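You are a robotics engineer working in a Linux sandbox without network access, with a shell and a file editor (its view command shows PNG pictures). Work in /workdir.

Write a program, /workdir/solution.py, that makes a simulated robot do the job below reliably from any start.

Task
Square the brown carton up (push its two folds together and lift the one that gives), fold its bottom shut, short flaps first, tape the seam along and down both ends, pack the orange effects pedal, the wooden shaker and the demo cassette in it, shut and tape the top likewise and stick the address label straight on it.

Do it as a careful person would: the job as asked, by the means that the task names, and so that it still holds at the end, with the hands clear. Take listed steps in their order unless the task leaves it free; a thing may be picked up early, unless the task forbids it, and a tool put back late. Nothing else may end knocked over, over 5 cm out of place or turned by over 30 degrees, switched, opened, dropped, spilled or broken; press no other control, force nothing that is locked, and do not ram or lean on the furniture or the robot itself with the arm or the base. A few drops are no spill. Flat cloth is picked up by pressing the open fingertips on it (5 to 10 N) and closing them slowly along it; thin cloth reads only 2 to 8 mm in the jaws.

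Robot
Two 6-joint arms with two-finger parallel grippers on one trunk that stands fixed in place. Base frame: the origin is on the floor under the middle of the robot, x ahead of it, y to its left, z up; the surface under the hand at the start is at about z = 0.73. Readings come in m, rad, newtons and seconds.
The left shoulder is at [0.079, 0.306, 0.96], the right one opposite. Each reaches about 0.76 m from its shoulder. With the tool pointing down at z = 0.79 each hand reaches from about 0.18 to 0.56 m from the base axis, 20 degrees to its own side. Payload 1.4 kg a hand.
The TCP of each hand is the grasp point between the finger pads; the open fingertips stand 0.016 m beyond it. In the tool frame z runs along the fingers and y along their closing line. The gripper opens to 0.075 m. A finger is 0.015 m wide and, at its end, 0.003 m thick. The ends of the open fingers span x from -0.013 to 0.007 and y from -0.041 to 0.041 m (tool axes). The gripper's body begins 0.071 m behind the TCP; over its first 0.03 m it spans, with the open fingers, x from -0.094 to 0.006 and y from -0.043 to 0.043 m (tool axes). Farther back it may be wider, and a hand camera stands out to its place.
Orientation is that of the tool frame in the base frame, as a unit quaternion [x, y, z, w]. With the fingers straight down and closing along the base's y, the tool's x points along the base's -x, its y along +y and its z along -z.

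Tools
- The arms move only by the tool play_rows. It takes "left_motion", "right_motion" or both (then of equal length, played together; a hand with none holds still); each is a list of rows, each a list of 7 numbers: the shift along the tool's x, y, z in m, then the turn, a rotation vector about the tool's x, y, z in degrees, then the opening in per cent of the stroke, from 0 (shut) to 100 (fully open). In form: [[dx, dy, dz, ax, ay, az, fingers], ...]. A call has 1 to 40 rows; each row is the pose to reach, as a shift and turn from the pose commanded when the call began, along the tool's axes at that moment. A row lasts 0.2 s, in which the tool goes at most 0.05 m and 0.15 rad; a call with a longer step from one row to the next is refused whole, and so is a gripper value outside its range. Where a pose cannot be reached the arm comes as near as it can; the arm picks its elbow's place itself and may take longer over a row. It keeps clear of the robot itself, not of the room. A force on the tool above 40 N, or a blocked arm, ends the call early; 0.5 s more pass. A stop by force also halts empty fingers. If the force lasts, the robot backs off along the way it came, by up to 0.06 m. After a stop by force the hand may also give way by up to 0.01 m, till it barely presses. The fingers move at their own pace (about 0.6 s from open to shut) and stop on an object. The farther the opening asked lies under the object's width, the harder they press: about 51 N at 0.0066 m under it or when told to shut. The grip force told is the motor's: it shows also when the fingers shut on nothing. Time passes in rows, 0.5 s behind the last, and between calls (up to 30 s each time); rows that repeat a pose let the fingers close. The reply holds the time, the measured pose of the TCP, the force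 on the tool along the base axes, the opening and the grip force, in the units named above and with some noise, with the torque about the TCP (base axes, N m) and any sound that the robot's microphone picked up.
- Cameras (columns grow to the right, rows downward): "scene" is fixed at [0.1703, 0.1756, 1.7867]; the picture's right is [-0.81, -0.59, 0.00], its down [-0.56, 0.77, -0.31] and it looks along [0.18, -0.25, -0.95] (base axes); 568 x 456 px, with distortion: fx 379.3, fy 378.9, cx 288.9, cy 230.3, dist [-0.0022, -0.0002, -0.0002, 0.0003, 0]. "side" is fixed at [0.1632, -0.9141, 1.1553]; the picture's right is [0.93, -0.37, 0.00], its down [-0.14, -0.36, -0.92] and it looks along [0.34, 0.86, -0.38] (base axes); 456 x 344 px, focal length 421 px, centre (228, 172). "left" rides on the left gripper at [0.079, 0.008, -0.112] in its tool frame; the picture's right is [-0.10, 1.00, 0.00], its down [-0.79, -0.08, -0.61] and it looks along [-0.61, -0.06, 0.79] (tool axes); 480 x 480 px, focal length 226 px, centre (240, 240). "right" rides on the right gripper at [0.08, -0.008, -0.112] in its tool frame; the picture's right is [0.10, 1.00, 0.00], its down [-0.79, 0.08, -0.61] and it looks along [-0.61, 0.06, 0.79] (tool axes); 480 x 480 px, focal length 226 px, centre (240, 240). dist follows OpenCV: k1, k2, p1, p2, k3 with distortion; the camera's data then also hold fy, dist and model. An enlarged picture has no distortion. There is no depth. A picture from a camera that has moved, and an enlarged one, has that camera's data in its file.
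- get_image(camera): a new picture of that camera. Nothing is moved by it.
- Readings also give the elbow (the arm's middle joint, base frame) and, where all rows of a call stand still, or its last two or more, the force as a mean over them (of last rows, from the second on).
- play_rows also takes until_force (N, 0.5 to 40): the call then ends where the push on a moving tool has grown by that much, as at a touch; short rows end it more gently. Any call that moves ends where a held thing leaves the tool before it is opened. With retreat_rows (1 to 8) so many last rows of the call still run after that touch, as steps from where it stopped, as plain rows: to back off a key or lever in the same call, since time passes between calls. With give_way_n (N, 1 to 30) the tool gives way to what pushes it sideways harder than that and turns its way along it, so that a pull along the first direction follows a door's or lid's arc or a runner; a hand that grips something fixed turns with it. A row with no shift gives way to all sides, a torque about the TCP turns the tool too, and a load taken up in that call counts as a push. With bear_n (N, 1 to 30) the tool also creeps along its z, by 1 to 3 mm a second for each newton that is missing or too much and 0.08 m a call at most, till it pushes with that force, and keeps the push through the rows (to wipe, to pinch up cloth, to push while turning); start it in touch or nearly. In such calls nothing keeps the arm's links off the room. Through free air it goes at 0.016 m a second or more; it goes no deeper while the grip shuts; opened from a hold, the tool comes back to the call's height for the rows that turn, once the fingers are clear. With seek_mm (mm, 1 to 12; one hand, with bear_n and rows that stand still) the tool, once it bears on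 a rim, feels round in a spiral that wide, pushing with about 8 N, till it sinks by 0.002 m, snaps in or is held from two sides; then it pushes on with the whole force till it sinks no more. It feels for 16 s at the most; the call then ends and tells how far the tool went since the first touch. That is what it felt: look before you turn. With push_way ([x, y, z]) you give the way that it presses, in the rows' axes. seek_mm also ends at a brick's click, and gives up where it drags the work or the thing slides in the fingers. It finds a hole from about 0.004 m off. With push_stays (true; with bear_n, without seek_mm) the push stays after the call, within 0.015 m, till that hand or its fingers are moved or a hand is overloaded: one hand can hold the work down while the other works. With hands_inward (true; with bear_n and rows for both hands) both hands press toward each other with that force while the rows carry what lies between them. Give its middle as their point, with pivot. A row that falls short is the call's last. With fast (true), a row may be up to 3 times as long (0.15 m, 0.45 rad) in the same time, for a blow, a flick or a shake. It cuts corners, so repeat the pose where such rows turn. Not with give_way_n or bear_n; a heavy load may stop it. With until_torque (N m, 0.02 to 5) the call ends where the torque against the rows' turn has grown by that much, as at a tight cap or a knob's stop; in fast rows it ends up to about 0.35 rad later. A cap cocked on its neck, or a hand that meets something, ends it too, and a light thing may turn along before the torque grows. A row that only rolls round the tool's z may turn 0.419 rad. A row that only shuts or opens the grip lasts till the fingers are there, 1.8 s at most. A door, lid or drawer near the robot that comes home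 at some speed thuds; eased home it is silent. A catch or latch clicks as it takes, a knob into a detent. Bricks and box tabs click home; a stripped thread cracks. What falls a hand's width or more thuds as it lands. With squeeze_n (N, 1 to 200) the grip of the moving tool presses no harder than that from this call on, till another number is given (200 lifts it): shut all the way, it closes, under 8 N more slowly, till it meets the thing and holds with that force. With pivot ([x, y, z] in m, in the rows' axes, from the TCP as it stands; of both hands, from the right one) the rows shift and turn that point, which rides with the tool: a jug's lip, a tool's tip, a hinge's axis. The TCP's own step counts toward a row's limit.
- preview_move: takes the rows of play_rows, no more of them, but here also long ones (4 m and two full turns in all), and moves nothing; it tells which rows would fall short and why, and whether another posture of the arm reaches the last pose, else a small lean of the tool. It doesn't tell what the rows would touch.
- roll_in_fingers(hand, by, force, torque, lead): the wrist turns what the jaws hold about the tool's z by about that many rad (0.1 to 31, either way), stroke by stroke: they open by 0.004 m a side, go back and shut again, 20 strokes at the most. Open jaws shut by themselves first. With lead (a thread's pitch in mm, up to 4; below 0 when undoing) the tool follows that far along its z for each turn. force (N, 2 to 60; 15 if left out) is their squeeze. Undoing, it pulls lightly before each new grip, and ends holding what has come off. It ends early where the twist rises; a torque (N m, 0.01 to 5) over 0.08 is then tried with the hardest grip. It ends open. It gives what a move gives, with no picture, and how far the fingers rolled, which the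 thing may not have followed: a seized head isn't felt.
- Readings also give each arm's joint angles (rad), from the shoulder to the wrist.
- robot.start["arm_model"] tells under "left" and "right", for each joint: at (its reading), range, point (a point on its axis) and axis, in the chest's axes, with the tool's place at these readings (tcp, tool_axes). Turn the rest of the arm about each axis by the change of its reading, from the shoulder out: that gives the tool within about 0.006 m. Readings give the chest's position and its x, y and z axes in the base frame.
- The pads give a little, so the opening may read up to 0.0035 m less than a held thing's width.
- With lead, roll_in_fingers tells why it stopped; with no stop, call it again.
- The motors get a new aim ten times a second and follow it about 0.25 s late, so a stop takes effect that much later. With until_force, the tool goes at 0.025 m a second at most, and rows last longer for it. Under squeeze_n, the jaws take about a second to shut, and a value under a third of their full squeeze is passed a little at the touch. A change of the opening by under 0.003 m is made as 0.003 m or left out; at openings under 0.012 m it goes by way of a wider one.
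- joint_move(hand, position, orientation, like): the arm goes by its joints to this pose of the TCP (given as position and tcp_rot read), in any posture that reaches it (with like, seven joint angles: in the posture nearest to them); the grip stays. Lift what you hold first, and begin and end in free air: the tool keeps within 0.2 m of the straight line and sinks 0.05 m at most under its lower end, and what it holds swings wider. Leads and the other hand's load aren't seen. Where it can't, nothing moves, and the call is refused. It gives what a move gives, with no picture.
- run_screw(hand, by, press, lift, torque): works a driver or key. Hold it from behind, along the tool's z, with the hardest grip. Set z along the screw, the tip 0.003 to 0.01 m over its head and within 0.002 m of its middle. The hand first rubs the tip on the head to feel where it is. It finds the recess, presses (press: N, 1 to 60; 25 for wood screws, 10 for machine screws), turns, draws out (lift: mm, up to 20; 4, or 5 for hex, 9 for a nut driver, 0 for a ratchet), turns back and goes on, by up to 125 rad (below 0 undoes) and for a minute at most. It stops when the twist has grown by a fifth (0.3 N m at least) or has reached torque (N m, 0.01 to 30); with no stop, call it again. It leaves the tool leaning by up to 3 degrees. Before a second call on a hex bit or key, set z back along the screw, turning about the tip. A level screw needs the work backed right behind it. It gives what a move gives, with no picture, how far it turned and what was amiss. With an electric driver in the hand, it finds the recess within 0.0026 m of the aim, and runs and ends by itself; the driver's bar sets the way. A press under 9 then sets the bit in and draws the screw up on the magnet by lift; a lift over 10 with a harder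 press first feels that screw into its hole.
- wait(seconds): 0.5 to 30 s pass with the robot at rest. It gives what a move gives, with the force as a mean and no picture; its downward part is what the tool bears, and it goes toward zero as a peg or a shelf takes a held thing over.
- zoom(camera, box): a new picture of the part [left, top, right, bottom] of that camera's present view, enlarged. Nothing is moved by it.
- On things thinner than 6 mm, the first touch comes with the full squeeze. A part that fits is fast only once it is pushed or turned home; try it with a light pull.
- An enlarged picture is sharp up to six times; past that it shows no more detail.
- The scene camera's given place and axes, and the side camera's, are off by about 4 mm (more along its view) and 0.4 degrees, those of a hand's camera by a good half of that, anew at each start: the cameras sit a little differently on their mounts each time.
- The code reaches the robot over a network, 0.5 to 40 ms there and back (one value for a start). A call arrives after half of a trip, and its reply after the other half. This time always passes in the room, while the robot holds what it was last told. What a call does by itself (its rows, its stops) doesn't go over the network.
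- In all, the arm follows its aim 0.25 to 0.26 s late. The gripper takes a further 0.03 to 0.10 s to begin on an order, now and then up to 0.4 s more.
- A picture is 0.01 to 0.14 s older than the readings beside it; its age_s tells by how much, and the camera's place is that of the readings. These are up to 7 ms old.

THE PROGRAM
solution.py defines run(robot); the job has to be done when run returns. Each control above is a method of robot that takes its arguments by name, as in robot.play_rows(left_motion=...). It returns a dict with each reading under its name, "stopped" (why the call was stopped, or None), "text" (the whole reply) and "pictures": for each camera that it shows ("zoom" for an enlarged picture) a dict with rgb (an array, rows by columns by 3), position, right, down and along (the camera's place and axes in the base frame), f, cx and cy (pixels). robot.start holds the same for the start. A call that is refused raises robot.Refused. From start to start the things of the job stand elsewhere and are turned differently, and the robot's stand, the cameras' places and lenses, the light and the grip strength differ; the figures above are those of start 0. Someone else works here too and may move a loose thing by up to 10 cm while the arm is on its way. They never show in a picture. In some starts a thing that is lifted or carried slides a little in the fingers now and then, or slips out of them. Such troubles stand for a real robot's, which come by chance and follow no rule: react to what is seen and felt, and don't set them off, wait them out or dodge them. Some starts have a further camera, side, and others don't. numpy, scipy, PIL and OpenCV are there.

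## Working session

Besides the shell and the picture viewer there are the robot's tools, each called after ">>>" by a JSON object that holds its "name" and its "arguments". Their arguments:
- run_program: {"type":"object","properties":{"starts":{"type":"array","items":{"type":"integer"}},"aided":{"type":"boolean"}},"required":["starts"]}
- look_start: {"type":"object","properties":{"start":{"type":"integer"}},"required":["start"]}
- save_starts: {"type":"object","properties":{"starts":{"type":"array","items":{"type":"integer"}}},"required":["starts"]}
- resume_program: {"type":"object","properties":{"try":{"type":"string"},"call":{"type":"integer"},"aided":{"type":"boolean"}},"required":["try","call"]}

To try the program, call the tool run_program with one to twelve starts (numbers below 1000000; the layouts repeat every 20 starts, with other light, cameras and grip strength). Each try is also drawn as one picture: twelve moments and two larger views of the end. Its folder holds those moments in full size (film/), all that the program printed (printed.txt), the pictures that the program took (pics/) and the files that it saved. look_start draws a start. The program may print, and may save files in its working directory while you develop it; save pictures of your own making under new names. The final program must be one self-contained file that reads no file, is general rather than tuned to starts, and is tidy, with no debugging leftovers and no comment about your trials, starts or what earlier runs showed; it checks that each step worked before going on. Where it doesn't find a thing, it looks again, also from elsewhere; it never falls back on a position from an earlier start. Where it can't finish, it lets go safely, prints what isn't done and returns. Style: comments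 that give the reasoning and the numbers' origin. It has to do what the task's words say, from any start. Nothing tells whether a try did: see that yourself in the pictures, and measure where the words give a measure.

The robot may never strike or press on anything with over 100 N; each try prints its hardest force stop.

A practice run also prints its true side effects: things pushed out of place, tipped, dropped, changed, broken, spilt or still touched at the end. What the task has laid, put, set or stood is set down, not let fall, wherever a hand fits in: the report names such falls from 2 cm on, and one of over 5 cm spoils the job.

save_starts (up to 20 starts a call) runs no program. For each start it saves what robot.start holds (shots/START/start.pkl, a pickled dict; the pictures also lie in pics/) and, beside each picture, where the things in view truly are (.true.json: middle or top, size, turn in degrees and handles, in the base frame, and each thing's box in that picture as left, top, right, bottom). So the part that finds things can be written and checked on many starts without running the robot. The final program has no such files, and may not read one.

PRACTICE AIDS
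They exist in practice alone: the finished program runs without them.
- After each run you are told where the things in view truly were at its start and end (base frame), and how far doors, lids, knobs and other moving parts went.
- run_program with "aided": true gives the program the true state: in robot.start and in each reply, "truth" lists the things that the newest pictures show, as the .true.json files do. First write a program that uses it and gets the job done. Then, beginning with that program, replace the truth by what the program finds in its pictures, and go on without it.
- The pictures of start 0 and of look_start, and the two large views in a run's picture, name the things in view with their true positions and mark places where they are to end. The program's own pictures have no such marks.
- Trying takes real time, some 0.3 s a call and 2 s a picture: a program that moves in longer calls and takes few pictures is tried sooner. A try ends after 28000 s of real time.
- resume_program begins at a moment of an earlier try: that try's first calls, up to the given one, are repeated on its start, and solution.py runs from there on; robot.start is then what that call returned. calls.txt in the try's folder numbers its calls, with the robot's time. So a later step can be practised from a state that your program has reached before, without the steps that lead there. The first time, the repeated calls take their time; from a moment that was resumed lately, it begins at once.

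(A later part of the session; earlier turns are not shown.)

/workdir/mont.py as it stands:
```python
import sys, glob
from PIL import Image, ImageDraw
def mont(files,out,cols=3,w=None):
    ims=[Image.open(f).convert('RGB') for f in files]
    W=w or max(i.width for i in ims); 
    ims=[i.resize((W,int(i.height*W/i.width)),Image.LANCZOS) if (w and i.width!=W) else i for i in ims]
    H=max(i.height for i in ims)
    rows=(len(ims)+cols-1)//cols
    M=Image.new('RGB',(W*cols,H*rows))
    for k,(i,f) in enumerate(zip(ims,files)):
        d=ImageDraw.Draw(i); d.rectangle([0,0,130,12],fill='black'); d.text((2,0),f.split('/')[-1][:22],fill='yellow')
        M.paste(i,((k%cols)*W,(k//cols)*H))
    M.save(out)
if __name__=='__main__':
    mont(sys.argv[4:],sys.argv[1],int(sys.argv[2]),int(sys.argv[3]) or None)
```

```bash
cd /workdir; grep -v " push \| roll \|^ *\(File\|\^\|~\)" runs/100_start2/log.txt | cut -c1-200 | head -150
```

```text
errors eff [ 0. -4.] 0.1 sha [-172. -505.] 46.3 cas [-1. -3.] 1.4 lab [-1. -5.] 0.3 tap [ 1. -1.] -0.1
MARK survey call 65 t=82 real 95 MB 201
places [  0.46  -0.14 -54.  ] [ 0.22 -0.01]
[66 t=82] track 0.99 [  0.336  -0.115 -70.082] 88 [0. 0. 0. 0.] | true th=2  [0.336, -0.112, 0.732] -70 0 
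arrange 168 0.45 -0.44 [0.47, 0.93, 0.45, 1.0, 1.0, 1.0]
shift tape gun right 3.77 [ 0.4745 -0.4508 -3.1429] [  0.6   -0.48 -75.  ]
confirm tape gun 0.83 [ 7.7 -2.8  0.5]
[74 t=112] taken tape gun right 0.0218 [ 0.5   0.   -0.87]
shift cassette right 3.1 [  0.5609  -0.1592 103.4448] [  0.28  -0.42 -60.  ]
confirm cassette 0.63 [ 6.6  4.7 -4.9]
[91 t=144] taken cassette right 0.0163 [ 0.26 -0.17 -0.95]
shift effects pedal left 2.27 [ 0.3315  0.0786 20.1273] [  0.28   0.24 -90.  ]
confirm effects pedal 0.95 [0.2 3.3 0. ]
[107 t=178] taken effects pedal left 0.0396 [ 0.26  0.   -0.97]
spread 0.03 [ 1.  -0.1 -1. ] [ 1.   0.6 -1. ] 0.06 0.04 -12
confirm carton 0.66 [ 2.7  0.8 -0.2]
landed left -0.0033 [-0.111  0.03  -0.   ]
landed right 0.0006 [0.266 0.031 0.005]
[135 t=228] peek 40 th=42  [0.337, -0.112, 0.732] -70 0
[142 t=240] peek 104 th=111 ltf=4 [0.389, -0.162, 0.733] -83 0
[149 t=252] peek over th=135  [0.394, -0.153, 0.732] -83 0
[154 t=260] track 1.0 [  0.395  -0.161 -83.09 ] 88 [0. 0. 0. 0.] | true th=87  [0.395, -0.157, 0.732] -83 0 err [ 0. -4. -0.] -0.1
MARK square call 155 t=262 real 221 MB 249
places [  0.46  -0.14 -54.  ] [1.02 0.65]
arrange 581 0.23 0.9 [0.67, 0.67, 1.0, 1.0, 0.7, 0.23]
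stand [  0.44  -0.16 -58.  ] [  1. -18.   0.] 14
[165 t=297] track 0.97 [  0.428  -0.156 -61.965] 80 [0. 0. 0. 0.] | true th=81  [0.355, -0.179, 0.856] -62 90 err [ 0. -1.  1.] 0.0
MARK stand call 166 t=299 real 53 MB 249
arrange 6 1.0 1.6 [1.0, 1.0, 1.0, 1.0, 1.0]
[175 t=321] peek trued [-0.63  0.6  -0.5 ] [-2.2 -0.3  0. ] [ 3.4  0.8 -0.6] th=111  [0.36, -0.181, 0.857] -61 90
[179 t=330] track 0.97 [  0.424  -0.144 -61.933] 93 [0. 0. 0. 0.] | true th=92  [0.357, -0.18, 0.856] -62 90 err [ 1. -3.  1.] 0.1
arrange 19 0.75 1.4 [1.0, 0.97, 0.92, 0.93, 0.99, 0.75]
fold 1 right [-1.    10.    -0.025]
[194 t=354]  tuck 0.0282 w 30.3/31.2 [0. 0. 5.] 30.0 th=91 rbf=137 [0.356, -0.181, 0.856] -60 90
[197 t=358]   !! ['right hand out of reach, approached as far as the arm can: row 8 (row 8: joint 4 at its end (1 is at the shoulder); short by 0.007 m and 0.0 rad)']
[199 t=361] track 0.97 [  0.422  -0.147 -59.165] 92 [ 0. 74.  0.  0.] | true th=90 rbf=76 [0.356, -0.183, 0.856] -59 90 err [ 1. -5.  1.] -0.2
arrange 46 0.29 1.03 [0.95, 0.73, 0.71, 0.61, 0.53, 0.29]
fold 0 right [  1.    -20.      0.025]
[215 t=386]  tuck 0.0416 w 12.6/12.1 [1. 1. 4.] 42.0 th=87 lbf=167 rbf=76 [0.361, -0.185, 0.856] -58 90
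[222 t=395] track 0.92 [  0.422  -0.139 -60.774] 91 [90. 79.  0.  0.] | true th=87 lbf=110 rbf=76 [0.353, -0.173, 0.856] -60 90 err [ 2. -5.  1.] -0.8
[225 t=399] track 0.92 [  0.422  -0.14  -60.376] 87 [90. 88.  0.  0.] | true th=87 rbf=76 [0.353, -0.173, 0.856] -60 90 err [ 0. -1.  1.] -0.4
[226 t=399] track 0.93 [  0.421  -0.14  -60.515] 87 [90. 76.  0.  0.] | true th=87 rbf=76 [0.353, -0.173, 0.856] -60 90 err [-0. -1.  1.] -0.5
arrange 22 0.61 1.29 [1.0, 1.0, 0.61, 1.0, 1.0, 1.0]
fold 2 left [-1.   50.   -0.06]
arrange 417 0.46 1.16 [0.46, 0.58]
[233 t=414] peek short held [-0. -1. -5.] [-0.0031  0.342  -0.9397] th=87 lbf=96 rbf=98 [0.354, -0.173, 0.856] -60 90
resync right 0.012 0.01
[255 t=448] track 0.98 [  0.428  -0.138 -64.862] 92 [90. 76. 49.  0.] | true th=92 fbf=49 lbf=95 rbf=89 [0.36, -0.171, 0.856] -65 90 err [-1. -1.  1.] 0.1
arrange 124 0.41 1.13 [1.0, 0.92, 0.41, 0.47, 0.76, 0.76]
fold 3 left [  1.   -20.     0.06]
[270 t=473] track 0.98 [  0.421  -0.141 -63.695] 92 [90. 76. 49. 49.] | true th=91 bbf=47 fbf=49 lbf=95 rbf=88 ftf=2 [0.353, -0.173, 0.856] -64 90 err [ 0. -4.  1.] 0.3
places [  0.421  -0.141 -63.695] [-3.17 -3.17]
places [  0.46  -0.14 -54.  ] [1.02 0.8 ]
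arrange 22 1.0 1.6 [1.0, 1.0, 1.0, 1.0]
drag [  0.4209  -0.1409 -63.6948] [  0.46  -0.14 -54.  ] 22
[280 t=500] track 0.98 [  0.454  -0.142 -53.648] 93 [90. 76. 49. 49.] | true th=90 bbf=47 fbf=49 lbf=95 rbf=87 [0.392, -0.185, 0.856] -54 90 err [ 3. -7.  1.] 0.4
places [  0.454  -0.142 -53.648] [0.94 0.94]
places [  0.46  -0.14 -54.  ] [1.02 0.8 ]
MARK close1 call 281 t=505 real 271 MB 249
arrange 0 0.36 1.08 [1.0, 1.0, 1.0, 0.36, 1.0, 1.0, 1.0]
confirm tape gun 0.98 [8.1 2.1 0.8]
[290 t=519] taken tape gun right 0.0218 [ 0.26  0.   -0.97]
holder 1.0 [ 0.57  0.   -0.82]
flaps hold it up 14.0 [90. 76. 49. 49.]
[297 t=537] peek held [-0.0318 -0.0016  0.1791] [-1.4  2.1 17. ] th=90 bbf=90 fbf=90 lbf=95 rbf=90 [0.392, -0.184, 0.856] -54 90
[302 t=546] peek leg th=90 bbf=90 fbf=90 lbf=95 rbf=90 [0.392, -0.184, 0.856] -54 90
[308 t=555] peek first end th=90 bbf=90 fbf=90 lbf=95 rbf=90 [0.392, -0.184, 0.856] -54 90
[316 t=578] peek top th=90 bbf=90 fbf=90 lbf=95 [0.392, -0.184, 0.856] -54 90
anchor [0.69] [  0.06 -45.    65.   -30.  ]
[320 t=584] peek anchor [-0.0629  0.0406  0.1793] [ 1.  -1.  13.9] th=90 bbf=90 fbf=90 lbf=95 rbf=90 [0.392, -0.184, 0.856] -54 90
[331 t=597] peek second end [-0.0626  0.0405  0.1794] [ 0.7 -1.1 11.8] th=90 bbf=90 fbf=90 lbf=95 rbf=90 [0.392, -0.185, 0.856] -54 90
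[335 t=604] peek cut th=90 bbf=90 fbf=90 lbf=95 rbf=90 [0.392, -0.185, 0.856] -54 90
[345 t=626] track 0.99 [  0.454  -0.144 -54.002] 92 [90. 90. 90. 90.] | true th=90 bbf=90 fbf=90 rbf=90 [0.392, -0.185, 0.856] -54 90 err [ 2. -6.  1.] -0.0
tape [[0.1, 8.9, 8.5, 8.5, 9.0, 8.6, 8.4, 8.8, 8.5, 8.2, 8.0, 8.4, 8.3, 8.3, 8.8, 8.3, 9.1], [0.0, -1.3, -1.5, -1.6, -1.4, -1.7, -1.3, -1.7, -1.4, -1.5, -1.4, -1.6, -1.6, -1.4, -1.7, -1.5, -1.4]]
tape [[-0.0, -0.1, -0.0], [0.2, 0.2, 0.1]]
tape [[3.0, 2.6, 2.8], [-0.5, -0.2, -0.3]]
arrange 0 0.38 1.1 [1.0, 1.0, 1.0, 0.38, 1.0, 1.0, 1.0]
confirm tape gun 0.98 [ 2.9 -5.5  0.9]
[366 t=659] taken tape gun right 0.0218 [ 0.26  0.   -0.97]
holder 1.0 [ 0.57  0.   -0.82]
flaps hold it up 3.0 [90. 90. 90. 90.]
[372 t=676] peek held [-0.0448 -0.0018  0.1786] [-2.4  3.1 17.2] th=90 bbf=90 fbf=90 lbf=95 rbf=90 [0.39, -0.188, 0.856] -53 90
[377 t=685] peek leg th=90 bbf=90 fbf=90 lbf=95 rbf=90 [0.39, -0.188, 0.856] -53 90
[383 t=695] peek first end th=90 bbf=90 fbf=90 lbf=95 rbf=90 [0.39, -0.188, 0.856] -53 90
[391 t=717] peek top th=90 bbf=90 fbf=90 lbf=95 [0.39, -0.188, 0.856] -53 90
anchor [0.63] [  0.06 -45.    65.   -30.  ]
[395 t=724] peek anchor [-0.0627  0.0412  0.1796] [ 2.3 -0.4 14.3] th=90 bbf=90 fbf=90 lbf=95 rbf=90 [0.39, -0.188, 0.856] -53 90
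[406 t=736] peek second end [-0.0629  0.0411  0.1794] [ 1.9 -0.6 13.9] th=90 bbf=90 fbf=90 lbf=95 rbf=90 [0.39, -0.188, 0.856] -53 90
[410 t=743] peek cut th=90 bbf=90 fbf=90 lbf=95 rbf=90 [0.39, -0.188, 0.856] -53 90
[420 t=765] track 0.98 [  0.452  -0.146 -53.667] 93 [90. 90. 90. 90.] | true th=90 bbf=90 fbf=90 rbf=90 [0.39, -0.188, 0.856] -53 90 err [ 3. -6.  1.] -0.7
tape [[8.0, 8.3, 8.3, 8.3, 8.4, 9.0, 8.2, 8.1, 8.1, 8.1, 8.3, 8.3, 8.5, 8.4, 8.2, 8.6, 8.6], [-1.2, -1.4, -1.4, -1.5, -1.4, -1.6, -1.2, -1.4, -1.3, -1.5, -1.6, -1.4, -1.6, -1.5, -1.5, -1.4, -1.5]]
tape [[7.3, 7.5, 7.4], [-0.9, -0.9, -0.9]]
tape [[2.8, 2.5, 2.7], [-0.3, -0.2, -0.3]]
MARK seal1 call 432 t=784 real 434 MB 249
arrange 0 0.96 1.57 [0.96, 1.0, 1.0, 1.0, 1.0, 1.0, 1.0, 1.0]
swing [array([ 0.94,  0.  , -0.34]), array([-0.5 ,  0.6 , -0.63])]
[436 t=802] peek swing [-107.  -25.   95.] [-7.  1. -0.] [110. -25.  96.] [ 6. -1. -1.] th=90 bbf=90 fbf=90 lbf=95 rbf=90 [0.394, -0.19, 0.857] -53 90
[438 t=807] peek hangs th=90 fbf=90 lbf=92 rbf=90 [0.466, -0.136, 0.875] -52 134
[440 t=813] peek down th=90 fbf=90 lbf=92 rbf=90 [0.518, -0.101, 0.784] -54 90
[444 t=823] track 0.97 [  0.456  -0.148 -52.903] 89 [0. 0. 0. 0.] | true th=90  [0.518, -0.099, 0.782] -53 90 err [-0. -4.  1.] 0.1
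tape [[-0.0, -0.0, -0.2, 0.1, -0.0, 0.0, 0.0, -0.2, -0.0, 0.2, -0.1, -0.4, -0.0, 0.1, 0.0, 0.2, -0.1], [0.1, 0.4, 2.3, 2.3, 2.2, 2.0, 2.2, 2.0, 1.9, 1.8, 2.4, 2.3, 2.3, 1.8, 1.5, 0.6, 0.8]]
places [  0.48  -0.18 -46.  ] [1.4  1.14]
places [  0.456  -0.148 -52.903] [1.27 1.27]
places [  0.48  -0.18 -46.  ] [1.4  1.14]
MARK turn call 446 t=830 real 80 MB 249
shift effects pedal left 3.43 [ 0.282   0.2263 91.1549] [  0.28   0.1  -90.  ]
confirm effects pedal 0.96 [-1.2  5.2 -0.8]
[453 t=842] taken effects pedal left 0.0396 [-0.26  0.   -0.97]
confirm effects pedal 0.75 [-2.8  4.  -0.5]
[470 t=871] taken effects pedal right 0.0398 [ 0.28  0.   -0.96]
stow effects pedal -15 0.214 0.75 [0.26 0.24 0.21 0.17 0.18 0.28]
confirm carton 0.91 [ 4.2 -0.6 -0.6]
release [ 46. -39.  50.] [-0.9 -1.  -0.6] 0.0398
MARK pedal call 481 t=890 real 80 MB 249
TROUBLE ent call last):
    step()
    *[(f"pack the {name}", lambda name=name: self.pack(self.things[name])) for name in STOWAGE],
    self.uncover(thing)
    log("uncover", np.round(worth[order[0]], 2), np.round(best[order[0]], 2), np.round(packable[order[0]], 2))  #D
TypeError: 'float' object is not subscriptable

[486 t=903] track 0.97 [  0.456  -0.148 -53.057] 89 [0. 0. 0. 0.] | true th=90  [0.518, -0.099, 0.782] -53 90 err [ 1. -4.  1.] -0.1
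TROUBLE ent call last):
    step()
    *[(f"pack the {name}", lambda name=name: self.pack(self.things[name])) for name in STOWAGE],
    self.uncover(thing)
    log("uncover", np.round(worth[order[0]], 2), np.round(best[order[0]], 2), np.round(packable[order[0]], 2))  #D
TypeError: 'float' object is not subscriptable

[491 t=914] track 0.97 [  0.456  -0.147 -53.096] 89 [0. 0. 0. 0.] | true th=90  [0.518, -0.099, 0.782] -53 90 err [ 0. -4.  1.] -0.1
TROUBLE ent call last):
    step()
    *[(f"pack the {name}", lambda name=name: self.pack(self.things[name])) for name in STOWAGE],
    self.uncover(thing)
    log("uncover", np.round(worth[order[0]], 2), np.round(best[order[0]], 2), np.round(packable[order[0]], 2))  #D
TypeError: 'float' object is not subscriptable

[496 t=922] track 0.97 [  0.456  -0.148 -52.974] 89 [0. 0. 0. 0.] | true th=90  [0.518, -0.099, 0.782] -53 90 err [ 0. -4.  1.] 0.0
TROUBLE ent call last):
    step()
    *[(f"pack the {name}", lambda name=name: self.pack(self.things[name])) for name in STOWAGE],
    self.uncover(thing)
    log("uncover", np.round(worth[order[0]], 2), np.round(best[order[0]], 2), np.round(packable[order[0]], 2))  #D
TypeError: 'float' object is not subscriptable

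orkdir/src/q_job.py", line 15, in <lambda>
    *[(f"pack the {name}", lambda name=name: self.pack(self.things[name])) for name in STOWAGE],
    self.uncover(thing)
    log("uncover", np.round(worth[order[0]], 2), np.round(best[order[0]], 2), np.round(packable[order[0]], 2))  #D
TypeError: 'float' object is not subscriptable
```

```bash
cd /workdir; awk '/^\[29[89]|^\[3[0-3][0-9] /' runs/100_start2/log.txt | grep roll | cut -c1-150; ls runs/100_start2/pics | head -70 | tr '\n' ' '
```

```text
[298 t=539] roll [-140.  -55.  -10.    0.    0.] [-144.    0.  -50.] [0. 0. 2.]
[299 t=542] roll [-118.  -62.  -10.    2.    0.] [-119.    1.  -55.] [3. 0. 0.]
[300 t=543] roll [-120.  -62.  -10.    6.    0.] [-117.    1.  -55.] [7. 0. 1.]
[301 t=546] roll [-120.    0.  -10.    6.    0.] [-117.   -2.   -0.] [ 5.  0. -0.]
[303 t=548] roll [-120.    4.  -10.    0.    0.] [-120.    0.   11.] [-2. -1. -1.]
[304 t=549] roll [-108.   24.  -10.    0.    0.] [-111.    1.   27.] [-1. -1.  0.]
[305 t=550] roll [-100.   18.  -10.    0.    0.] [-102.   -0.   24.] [ 1. -0.  0.]
[306 t=552] roll [-100.   12.  -10.    0.    7.] [-102.   -1.   14.] [-1. -1.  7.]
[307 t=555] roll [-40.  14.  -8.   1.   7.] [-45.  -3.  13.] [1. 0. 7.]
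[312 t=568] roll [20. 14. 15.  1.  7.] [20. -1. 13.] [1. 1. 7.]
[313 t=572] roll [50. 13. 35.  1.  7.] [49. -4. 12.] [1. 0. 6.]
[314 t=575] roll [70. 12. 55.  1.  7.] [67. -4. 10.] [1. 1. 7.]
[315 t=578] roll [85. 10. 78.  1.  7.] [81. -1.  8.] [0. 0. 6.]
[321 t=586] roll [87.  8. 78.  1.  6.] [83. -1.  7.] [ 0. -1.  5.]
[322 t=586] roll [93.  8. 78.  1.  6.] [90.  0.  8.] [ 1. -0.  5.]
[323 t=588] roll [99.  8. 78.  1.  6.] [96.  1.  8.] [-0. -0.  6.]
[324 t=588] roll [105.   8.  78.   1.   6.] [102.   0.   8.] [ 2. -0.  5.]
[325 t=590] roll [111.   8.  78.   1.   4.] [115.   4.   3.] [-0. -0.  4.]
[326 t=590] roll [117.   8.  78.   1.   4.] [124.   5. -11.] [-0. -0.  0.]
[327 t=592] roll [124. -13.  78.  -2.   0.] [121.   1.  -9.] [-1. -0.  1.]
[328 t=594] roll [121. -13.  78.  -6.   1.] [119.   1.  -9.] [-7. -0.  1.]
[329 t=595] roll [121. -39.  64.  -6.   1.] [118.   2. -33.] [-7.  0.  2.]
[330 t=597] roll [121. -66.  50.  -6.   1.] [117.   3. -58.] [-6.  0.  1.]
[332 t=599] roll [117. -58.  42.  -3.   0.] [119.   6. -54.] [-3.  0. -1.]
[333 t=601] roll [117. -58.  33.  -3.   0.] [122.   8. -52.] [-4.  0.  0.]
[334 t=604] roll [152. -58.  45.   0.   0.] [149.   1. -56.] [ 1. -0.  0.]
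000_left.json 000_left.png 000_right.json 000_right.png 000_scene.json 000_scene.png 000_side.json 000_side.png 005_scene.json 005_scene.png 006_scene.json 006_scene.png 007_zoom.json 007_zoom.png 008_zoom.json 008_zoom.png 012_left.json 012_left.png 016_left.json 016_left.png 020_left.json 020_left.png 024_left.json 024_left.png 028_left.json 028_left.png 031_left.json 031_left.png 037_right.json 037_right.png 041_right.json 041_right.png 045_right.json 045_right.png 048_right.json 048_right.png 052_right.json 052_right.png 056_right.json 056_right.png 058_zoom.json 058_zoom.png 059_zoom.json 059_zoom.png 060_zoom.json 060_zoom.png 061_scene.json 061_scene.png 062_zoom.json 062_zoom.png 063_zoom.json 063_zoom.png 064_scene.json 064_scene.png 065_zoom.json 065_zoom.png 066_zoom.json 066_zoom.png 067_scene.json 067_scene.png 068_zoom.json 068_zoom.png 069_zoom.json 069_zoom.png 070_scene.json 070_scene.png 071_zoom.json 071_zoom.png 072_zoom.json 072_zoom.png 
```

```bash
cd /workdir; R=runs/100_start2; python3 mont.py v/a.png 3 520 $R/pics/064_scene.png $R/pics/065_zoom.png $R/pk331.png $R/pk335.png $(ls $R/pics/34[6-9]_*.png $R/pics/35[0-5]_left.png | head -2)
```

```text
ls: cannot access 'runs/100_start2/pics/34[6-9]_*.png': No such file or directory
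ls: cannot access 'runs/100_start2/pics/35[0-5]_left.png': No such file or directory
```

View /workdir/v/a.png

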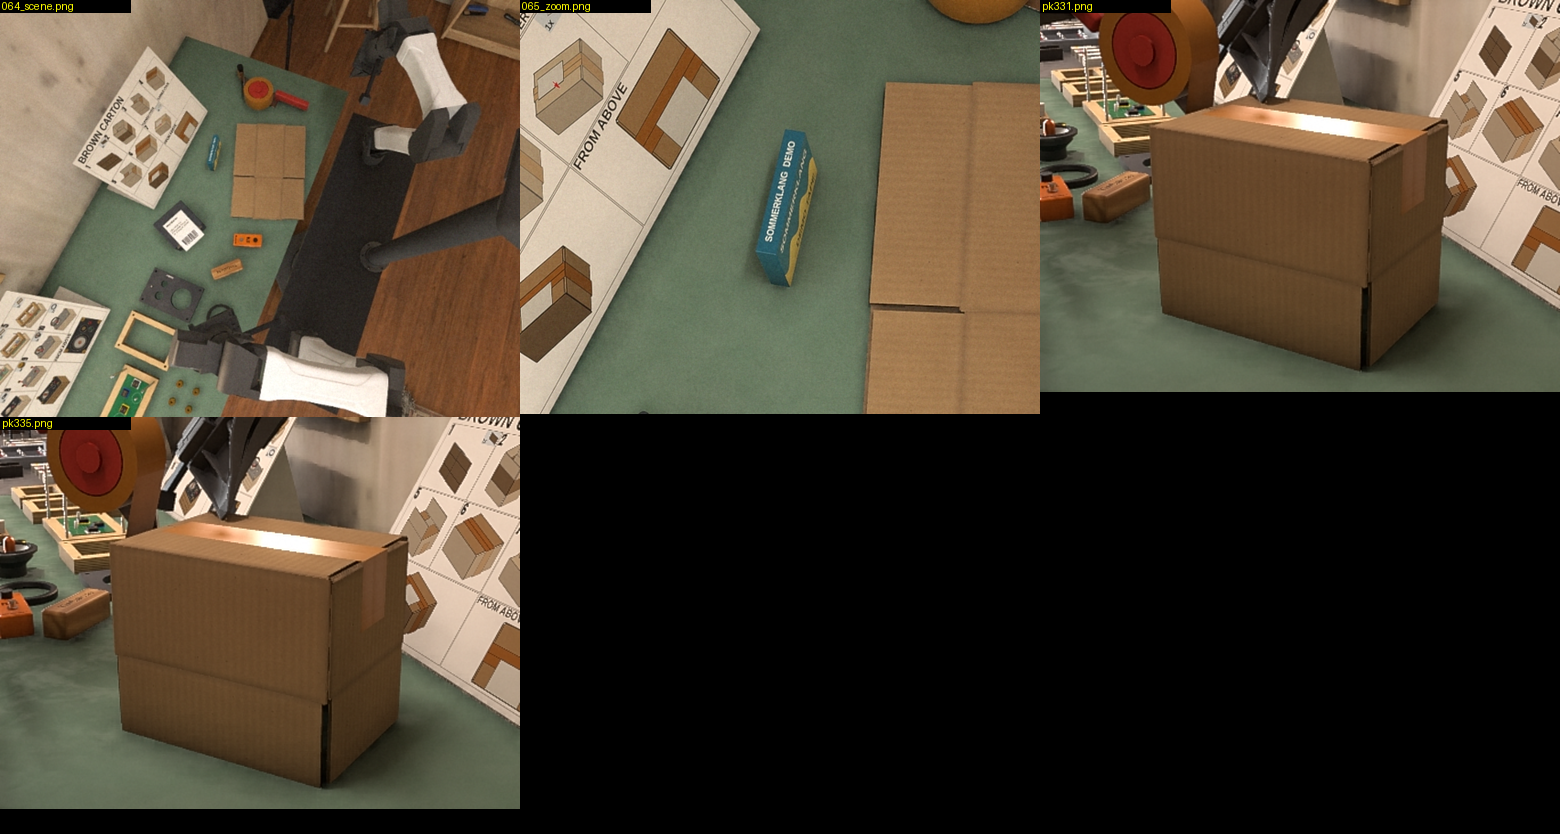

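```bash
cd /workdir; R=runs/100_start2; sed -n '309,352p' $R/calls.txt | tr '\n' ';'; echo; ls $R/pics/*.png | sed 's/.*\///' | awk -F_ '$1>300 && $1<380' | tr '\n' ' '
```

```text
309 558.2 s play_rows;310 559.4 s play_rows;311 564.0 s play_rows;312 568.5 s play_rows;313 572.1 s play_rows;314 575.2 s play_rows;315 578.4 s play_rows;316 578.4 s zoom;317 582.1 s play_rows;318 582.1 s preview_move;319 584.5 s play_rows;320 584.5 s zoom;321 585.6 s play_rows;322 586.5 s play_rows;323 587.5 s play_rows;324 588.4 s play_rows;325 589.6 s play_rows;326 590.5 s play_rows;327 591.9 s play_rows;328 593.5 s play_rows;329 595.0 s play_rows;330 596.8 s play_rows;331 596.8 s zoom;332 598.9 s play_rows;333 600.8 s play_rows;334 604.0 s play_rows;335 604.0 s zoom;336 606.6 s play_rows;337 609.7 s play_rows;338 618.0 s play_rows;339 619.2 s play_rows;340 620.1 s play_rows;341 621.1 s play_rows;342 622.8 s play_rows;343 624.4 s play_rows;344 625.7 s play_rows;345 625.8 s zoom;346 626.2 s zoom;347 628.3 s play_rows;348 632.3 s play_rows;349 633.3 s wait;350 633.4 s get_image;351 636.2 s play_rows;352 638.5 s play_rows;
```

```bash
cd /workdir; R=runs/100_start2; ls $R/pics/*.png | sed 's/.*\///' | tail -45 | tr '\n' ' '; python3 mont.py v/a.png 3 520 $R/pk316.png $R/pk320.png $R/trk345.png $R/pk391.png $R/pk410.png $R/trk420.png
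```

```text
258_zoom.png 261_zoom.png 262_zoom.png 270_zoom.png 293_zoom.png 309_zoom.png 320_zoom.png 328_right.png 338_zoom.png 344_zoom.png 350_zoom.png 359_zoom.png 363_zoom.png 374_zoom.png 379_zoom.png 389_zoom.png 390_zoom.png 394_left.png 400_right.png 408_right.png 418_zoom.png 423_zoom.png 429_zoom.png 438_zoom.png 442_zoom.png 453_zoom.png 457_zoom.png 468_zoom.png 469_zoom.png 473_left.png 478_right.png 485_zoom.png 487_zoom.png 489_zoom.png 493_zoom.png 494_zoom.png 500_left.png 511_zoom.png 512_zoom.png 517_right.png 522_right.png 537_zoom.png 542_zoom.png 547_zoom.png 548_zoom.png Traceback (most recent call last):
  File "/workdir/mont.py", line 15, in <module>
    mont(sys.argv[4:],sys.argv[1],int(sys.argv[2]),int(sys.argv[3]) or None)
    ~~~~^^^^^^^^^^^^^^^^^^^^^^^^^^^^^^^^^^^^^^^^^^^^^^^^^^^^^^^^^^^^^^^^^^^^
  File "/workdir/mont.py", line 4, in mont
    ims=[Image.open(f).convert('RGB') for f in files]
         ~~~~~~~~~~^^^
    fp = builtins.open(filename, "rb")
FileNotFoundError: [Errno 2] No such file or directory: 'runs/100_start2/trk345.png'
```

View /workdir/v/a.png

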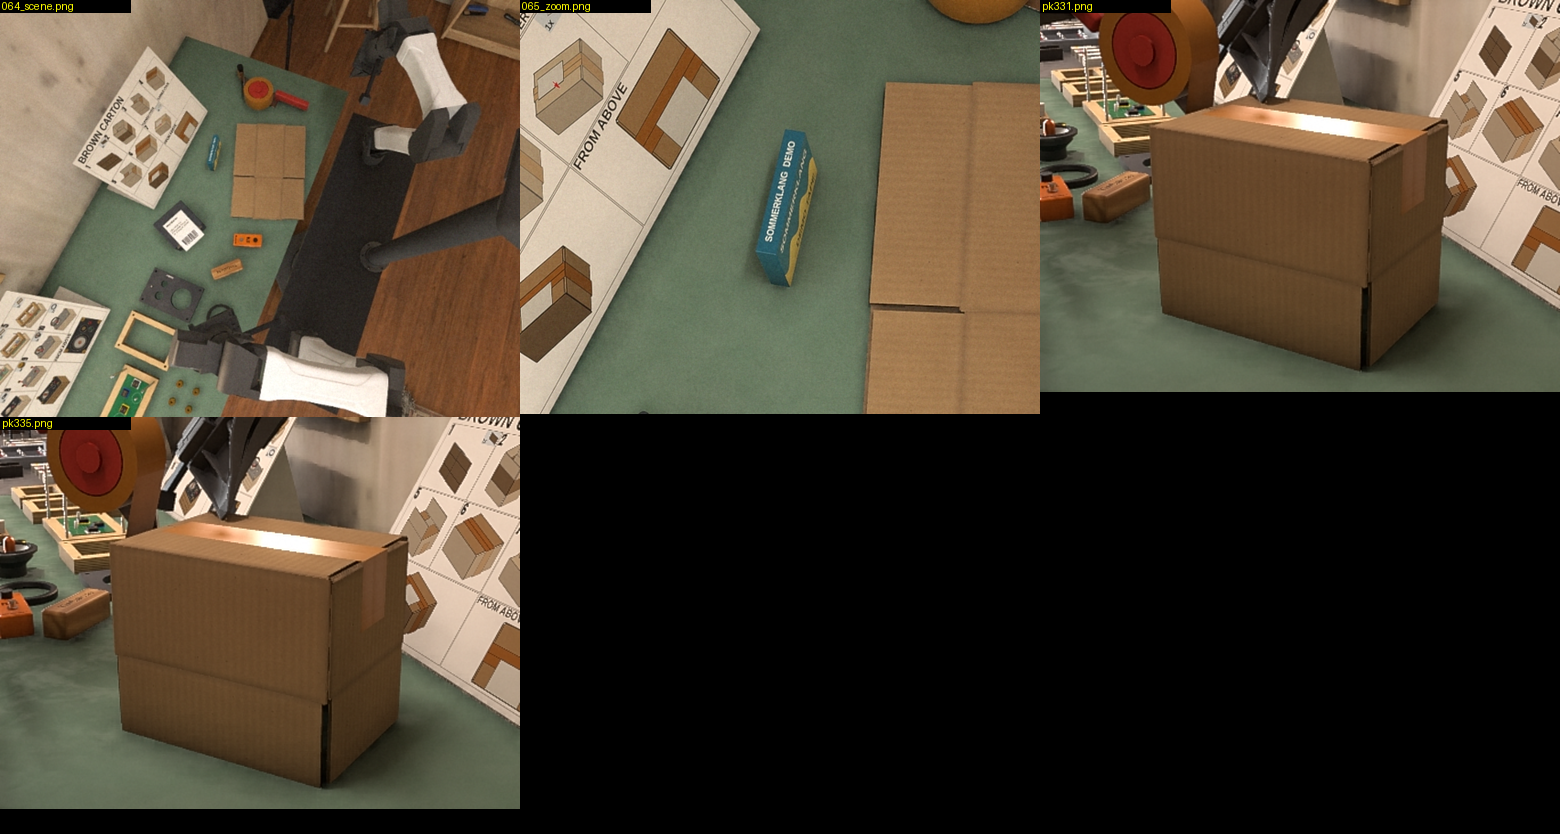

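```bash
cd /workdir; R=runs/100_start2; python3 mont.py v/a.png 3 500 $R/pk316.png $R/pk320.png $R/pics/390_zoom.png $R/pics/394_left.png $R/pics/469_zoom.png $R/pics/473_left.png; awk '/MARK close1/{f=1} f' runs/100_start12/log.txt | grep "^tape\|MARK\|TROU\|anchor \[[0-9.]*\] " | cut -c1-220 | head -20
```

```text
MARK close1 call 277 t=477 real 261 MB 250
anchor [0.54] [  0.075 -45.     65.    -30.   ]
tape [[-1.7, -0.3, -0.5, -0.4, -0.5, -2.5, -2.6, -2.5, -2.1, -1.6, -0.4, -0.4, 0.8, -0.1, 0.7, -0.2, 0.2], [9.9, -1.4, -0.8, -1.2, -1.0, -4.7, -5.2, -5.7, -7.4, -11.0, -12.7, -2.8, -5.0, -3.9, -5.7, -3.7, -5.0]]
tape [[0.0, 1.4, 9.0], [0.1, -0.2, -1.1]]
tape [[-0.2, -0.1, -0.2], [-0.2, 0.2, 0.3]]
anchor [0.46] [  0.075 -45.     65.    -30.   ]
tape [[-2.1, 0.0, -0.4, -0.2, -0.3, -2.5, -2.5, -2.3, -2.4, -0.8, -1.4, -0.4, -0.3, -0.4, -0.5, -0.2, -0.5], [9.9, -2.4, -0.7, -0.9, -0.8, -4.2, -4.2, -5.1, -5.4, -10.1, -11.0, -1.0, -0.8, -1.0, -0.8, -0.6, -0.5]]
tape [[0.0, 1.4, 8.6], [0.2, -0.0, -1.1]]
tape [[0.2, 0.3, -0.2], [-0.1, -0.3, 0.3]]
anchor [0.51] [  0.075 -45.     65.    -30.   ]
tape [[9.5, 9.2, 9.2, 9.0, 9.4, 9.0, 9.2, 9.0, 9.0, 9.1, 9.1, 9.2, 9.0, 9.1, 9.1, 9.0, 9.2], [-1.5, -1.4, -1.5, -1.5, -1.5, -1.6, -1.2, -1.5, -1.5, -1.5, -1.6, -1.5, -1.7, -1.6, -1.5, -1.6, -1.5]]
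tape [[9.3, 9.2, 9.3], [-1.1, -1.0, -1.0]]
tape [[0.5, 0.4, 0.5], [0.3, 0.4, 0.3]]
MARK seal1 call 521 t=951 real 776 MB 250
tape [[0.2, -0.1, -0.3, -0.1, 0.2, 0.0, 0.2, 0.0, 0.1, 0.0, -0.1, -0.1, -0.3, -0.3, -0.1, 0.2, 0.0], [-0.2, 0.2, 1.2, -1.9, -2.2, -2.0, -2.0, 1.1, 1.2, 1.4, 1.7, 2.1, 1.9, 1.2, 1.3, 0.8, 1.0]]
MARK turn call 557 t=1048 real 131 MB 250
MARK pedal call 603 t=1130 real 97 MB 250
MARK shaker call 639 t=1188 real 70 MB 250
MARK cassette call 664 t=1234 real 61 MB 250
MARK close2 call 760 t=1381 real 166 MB 250
```

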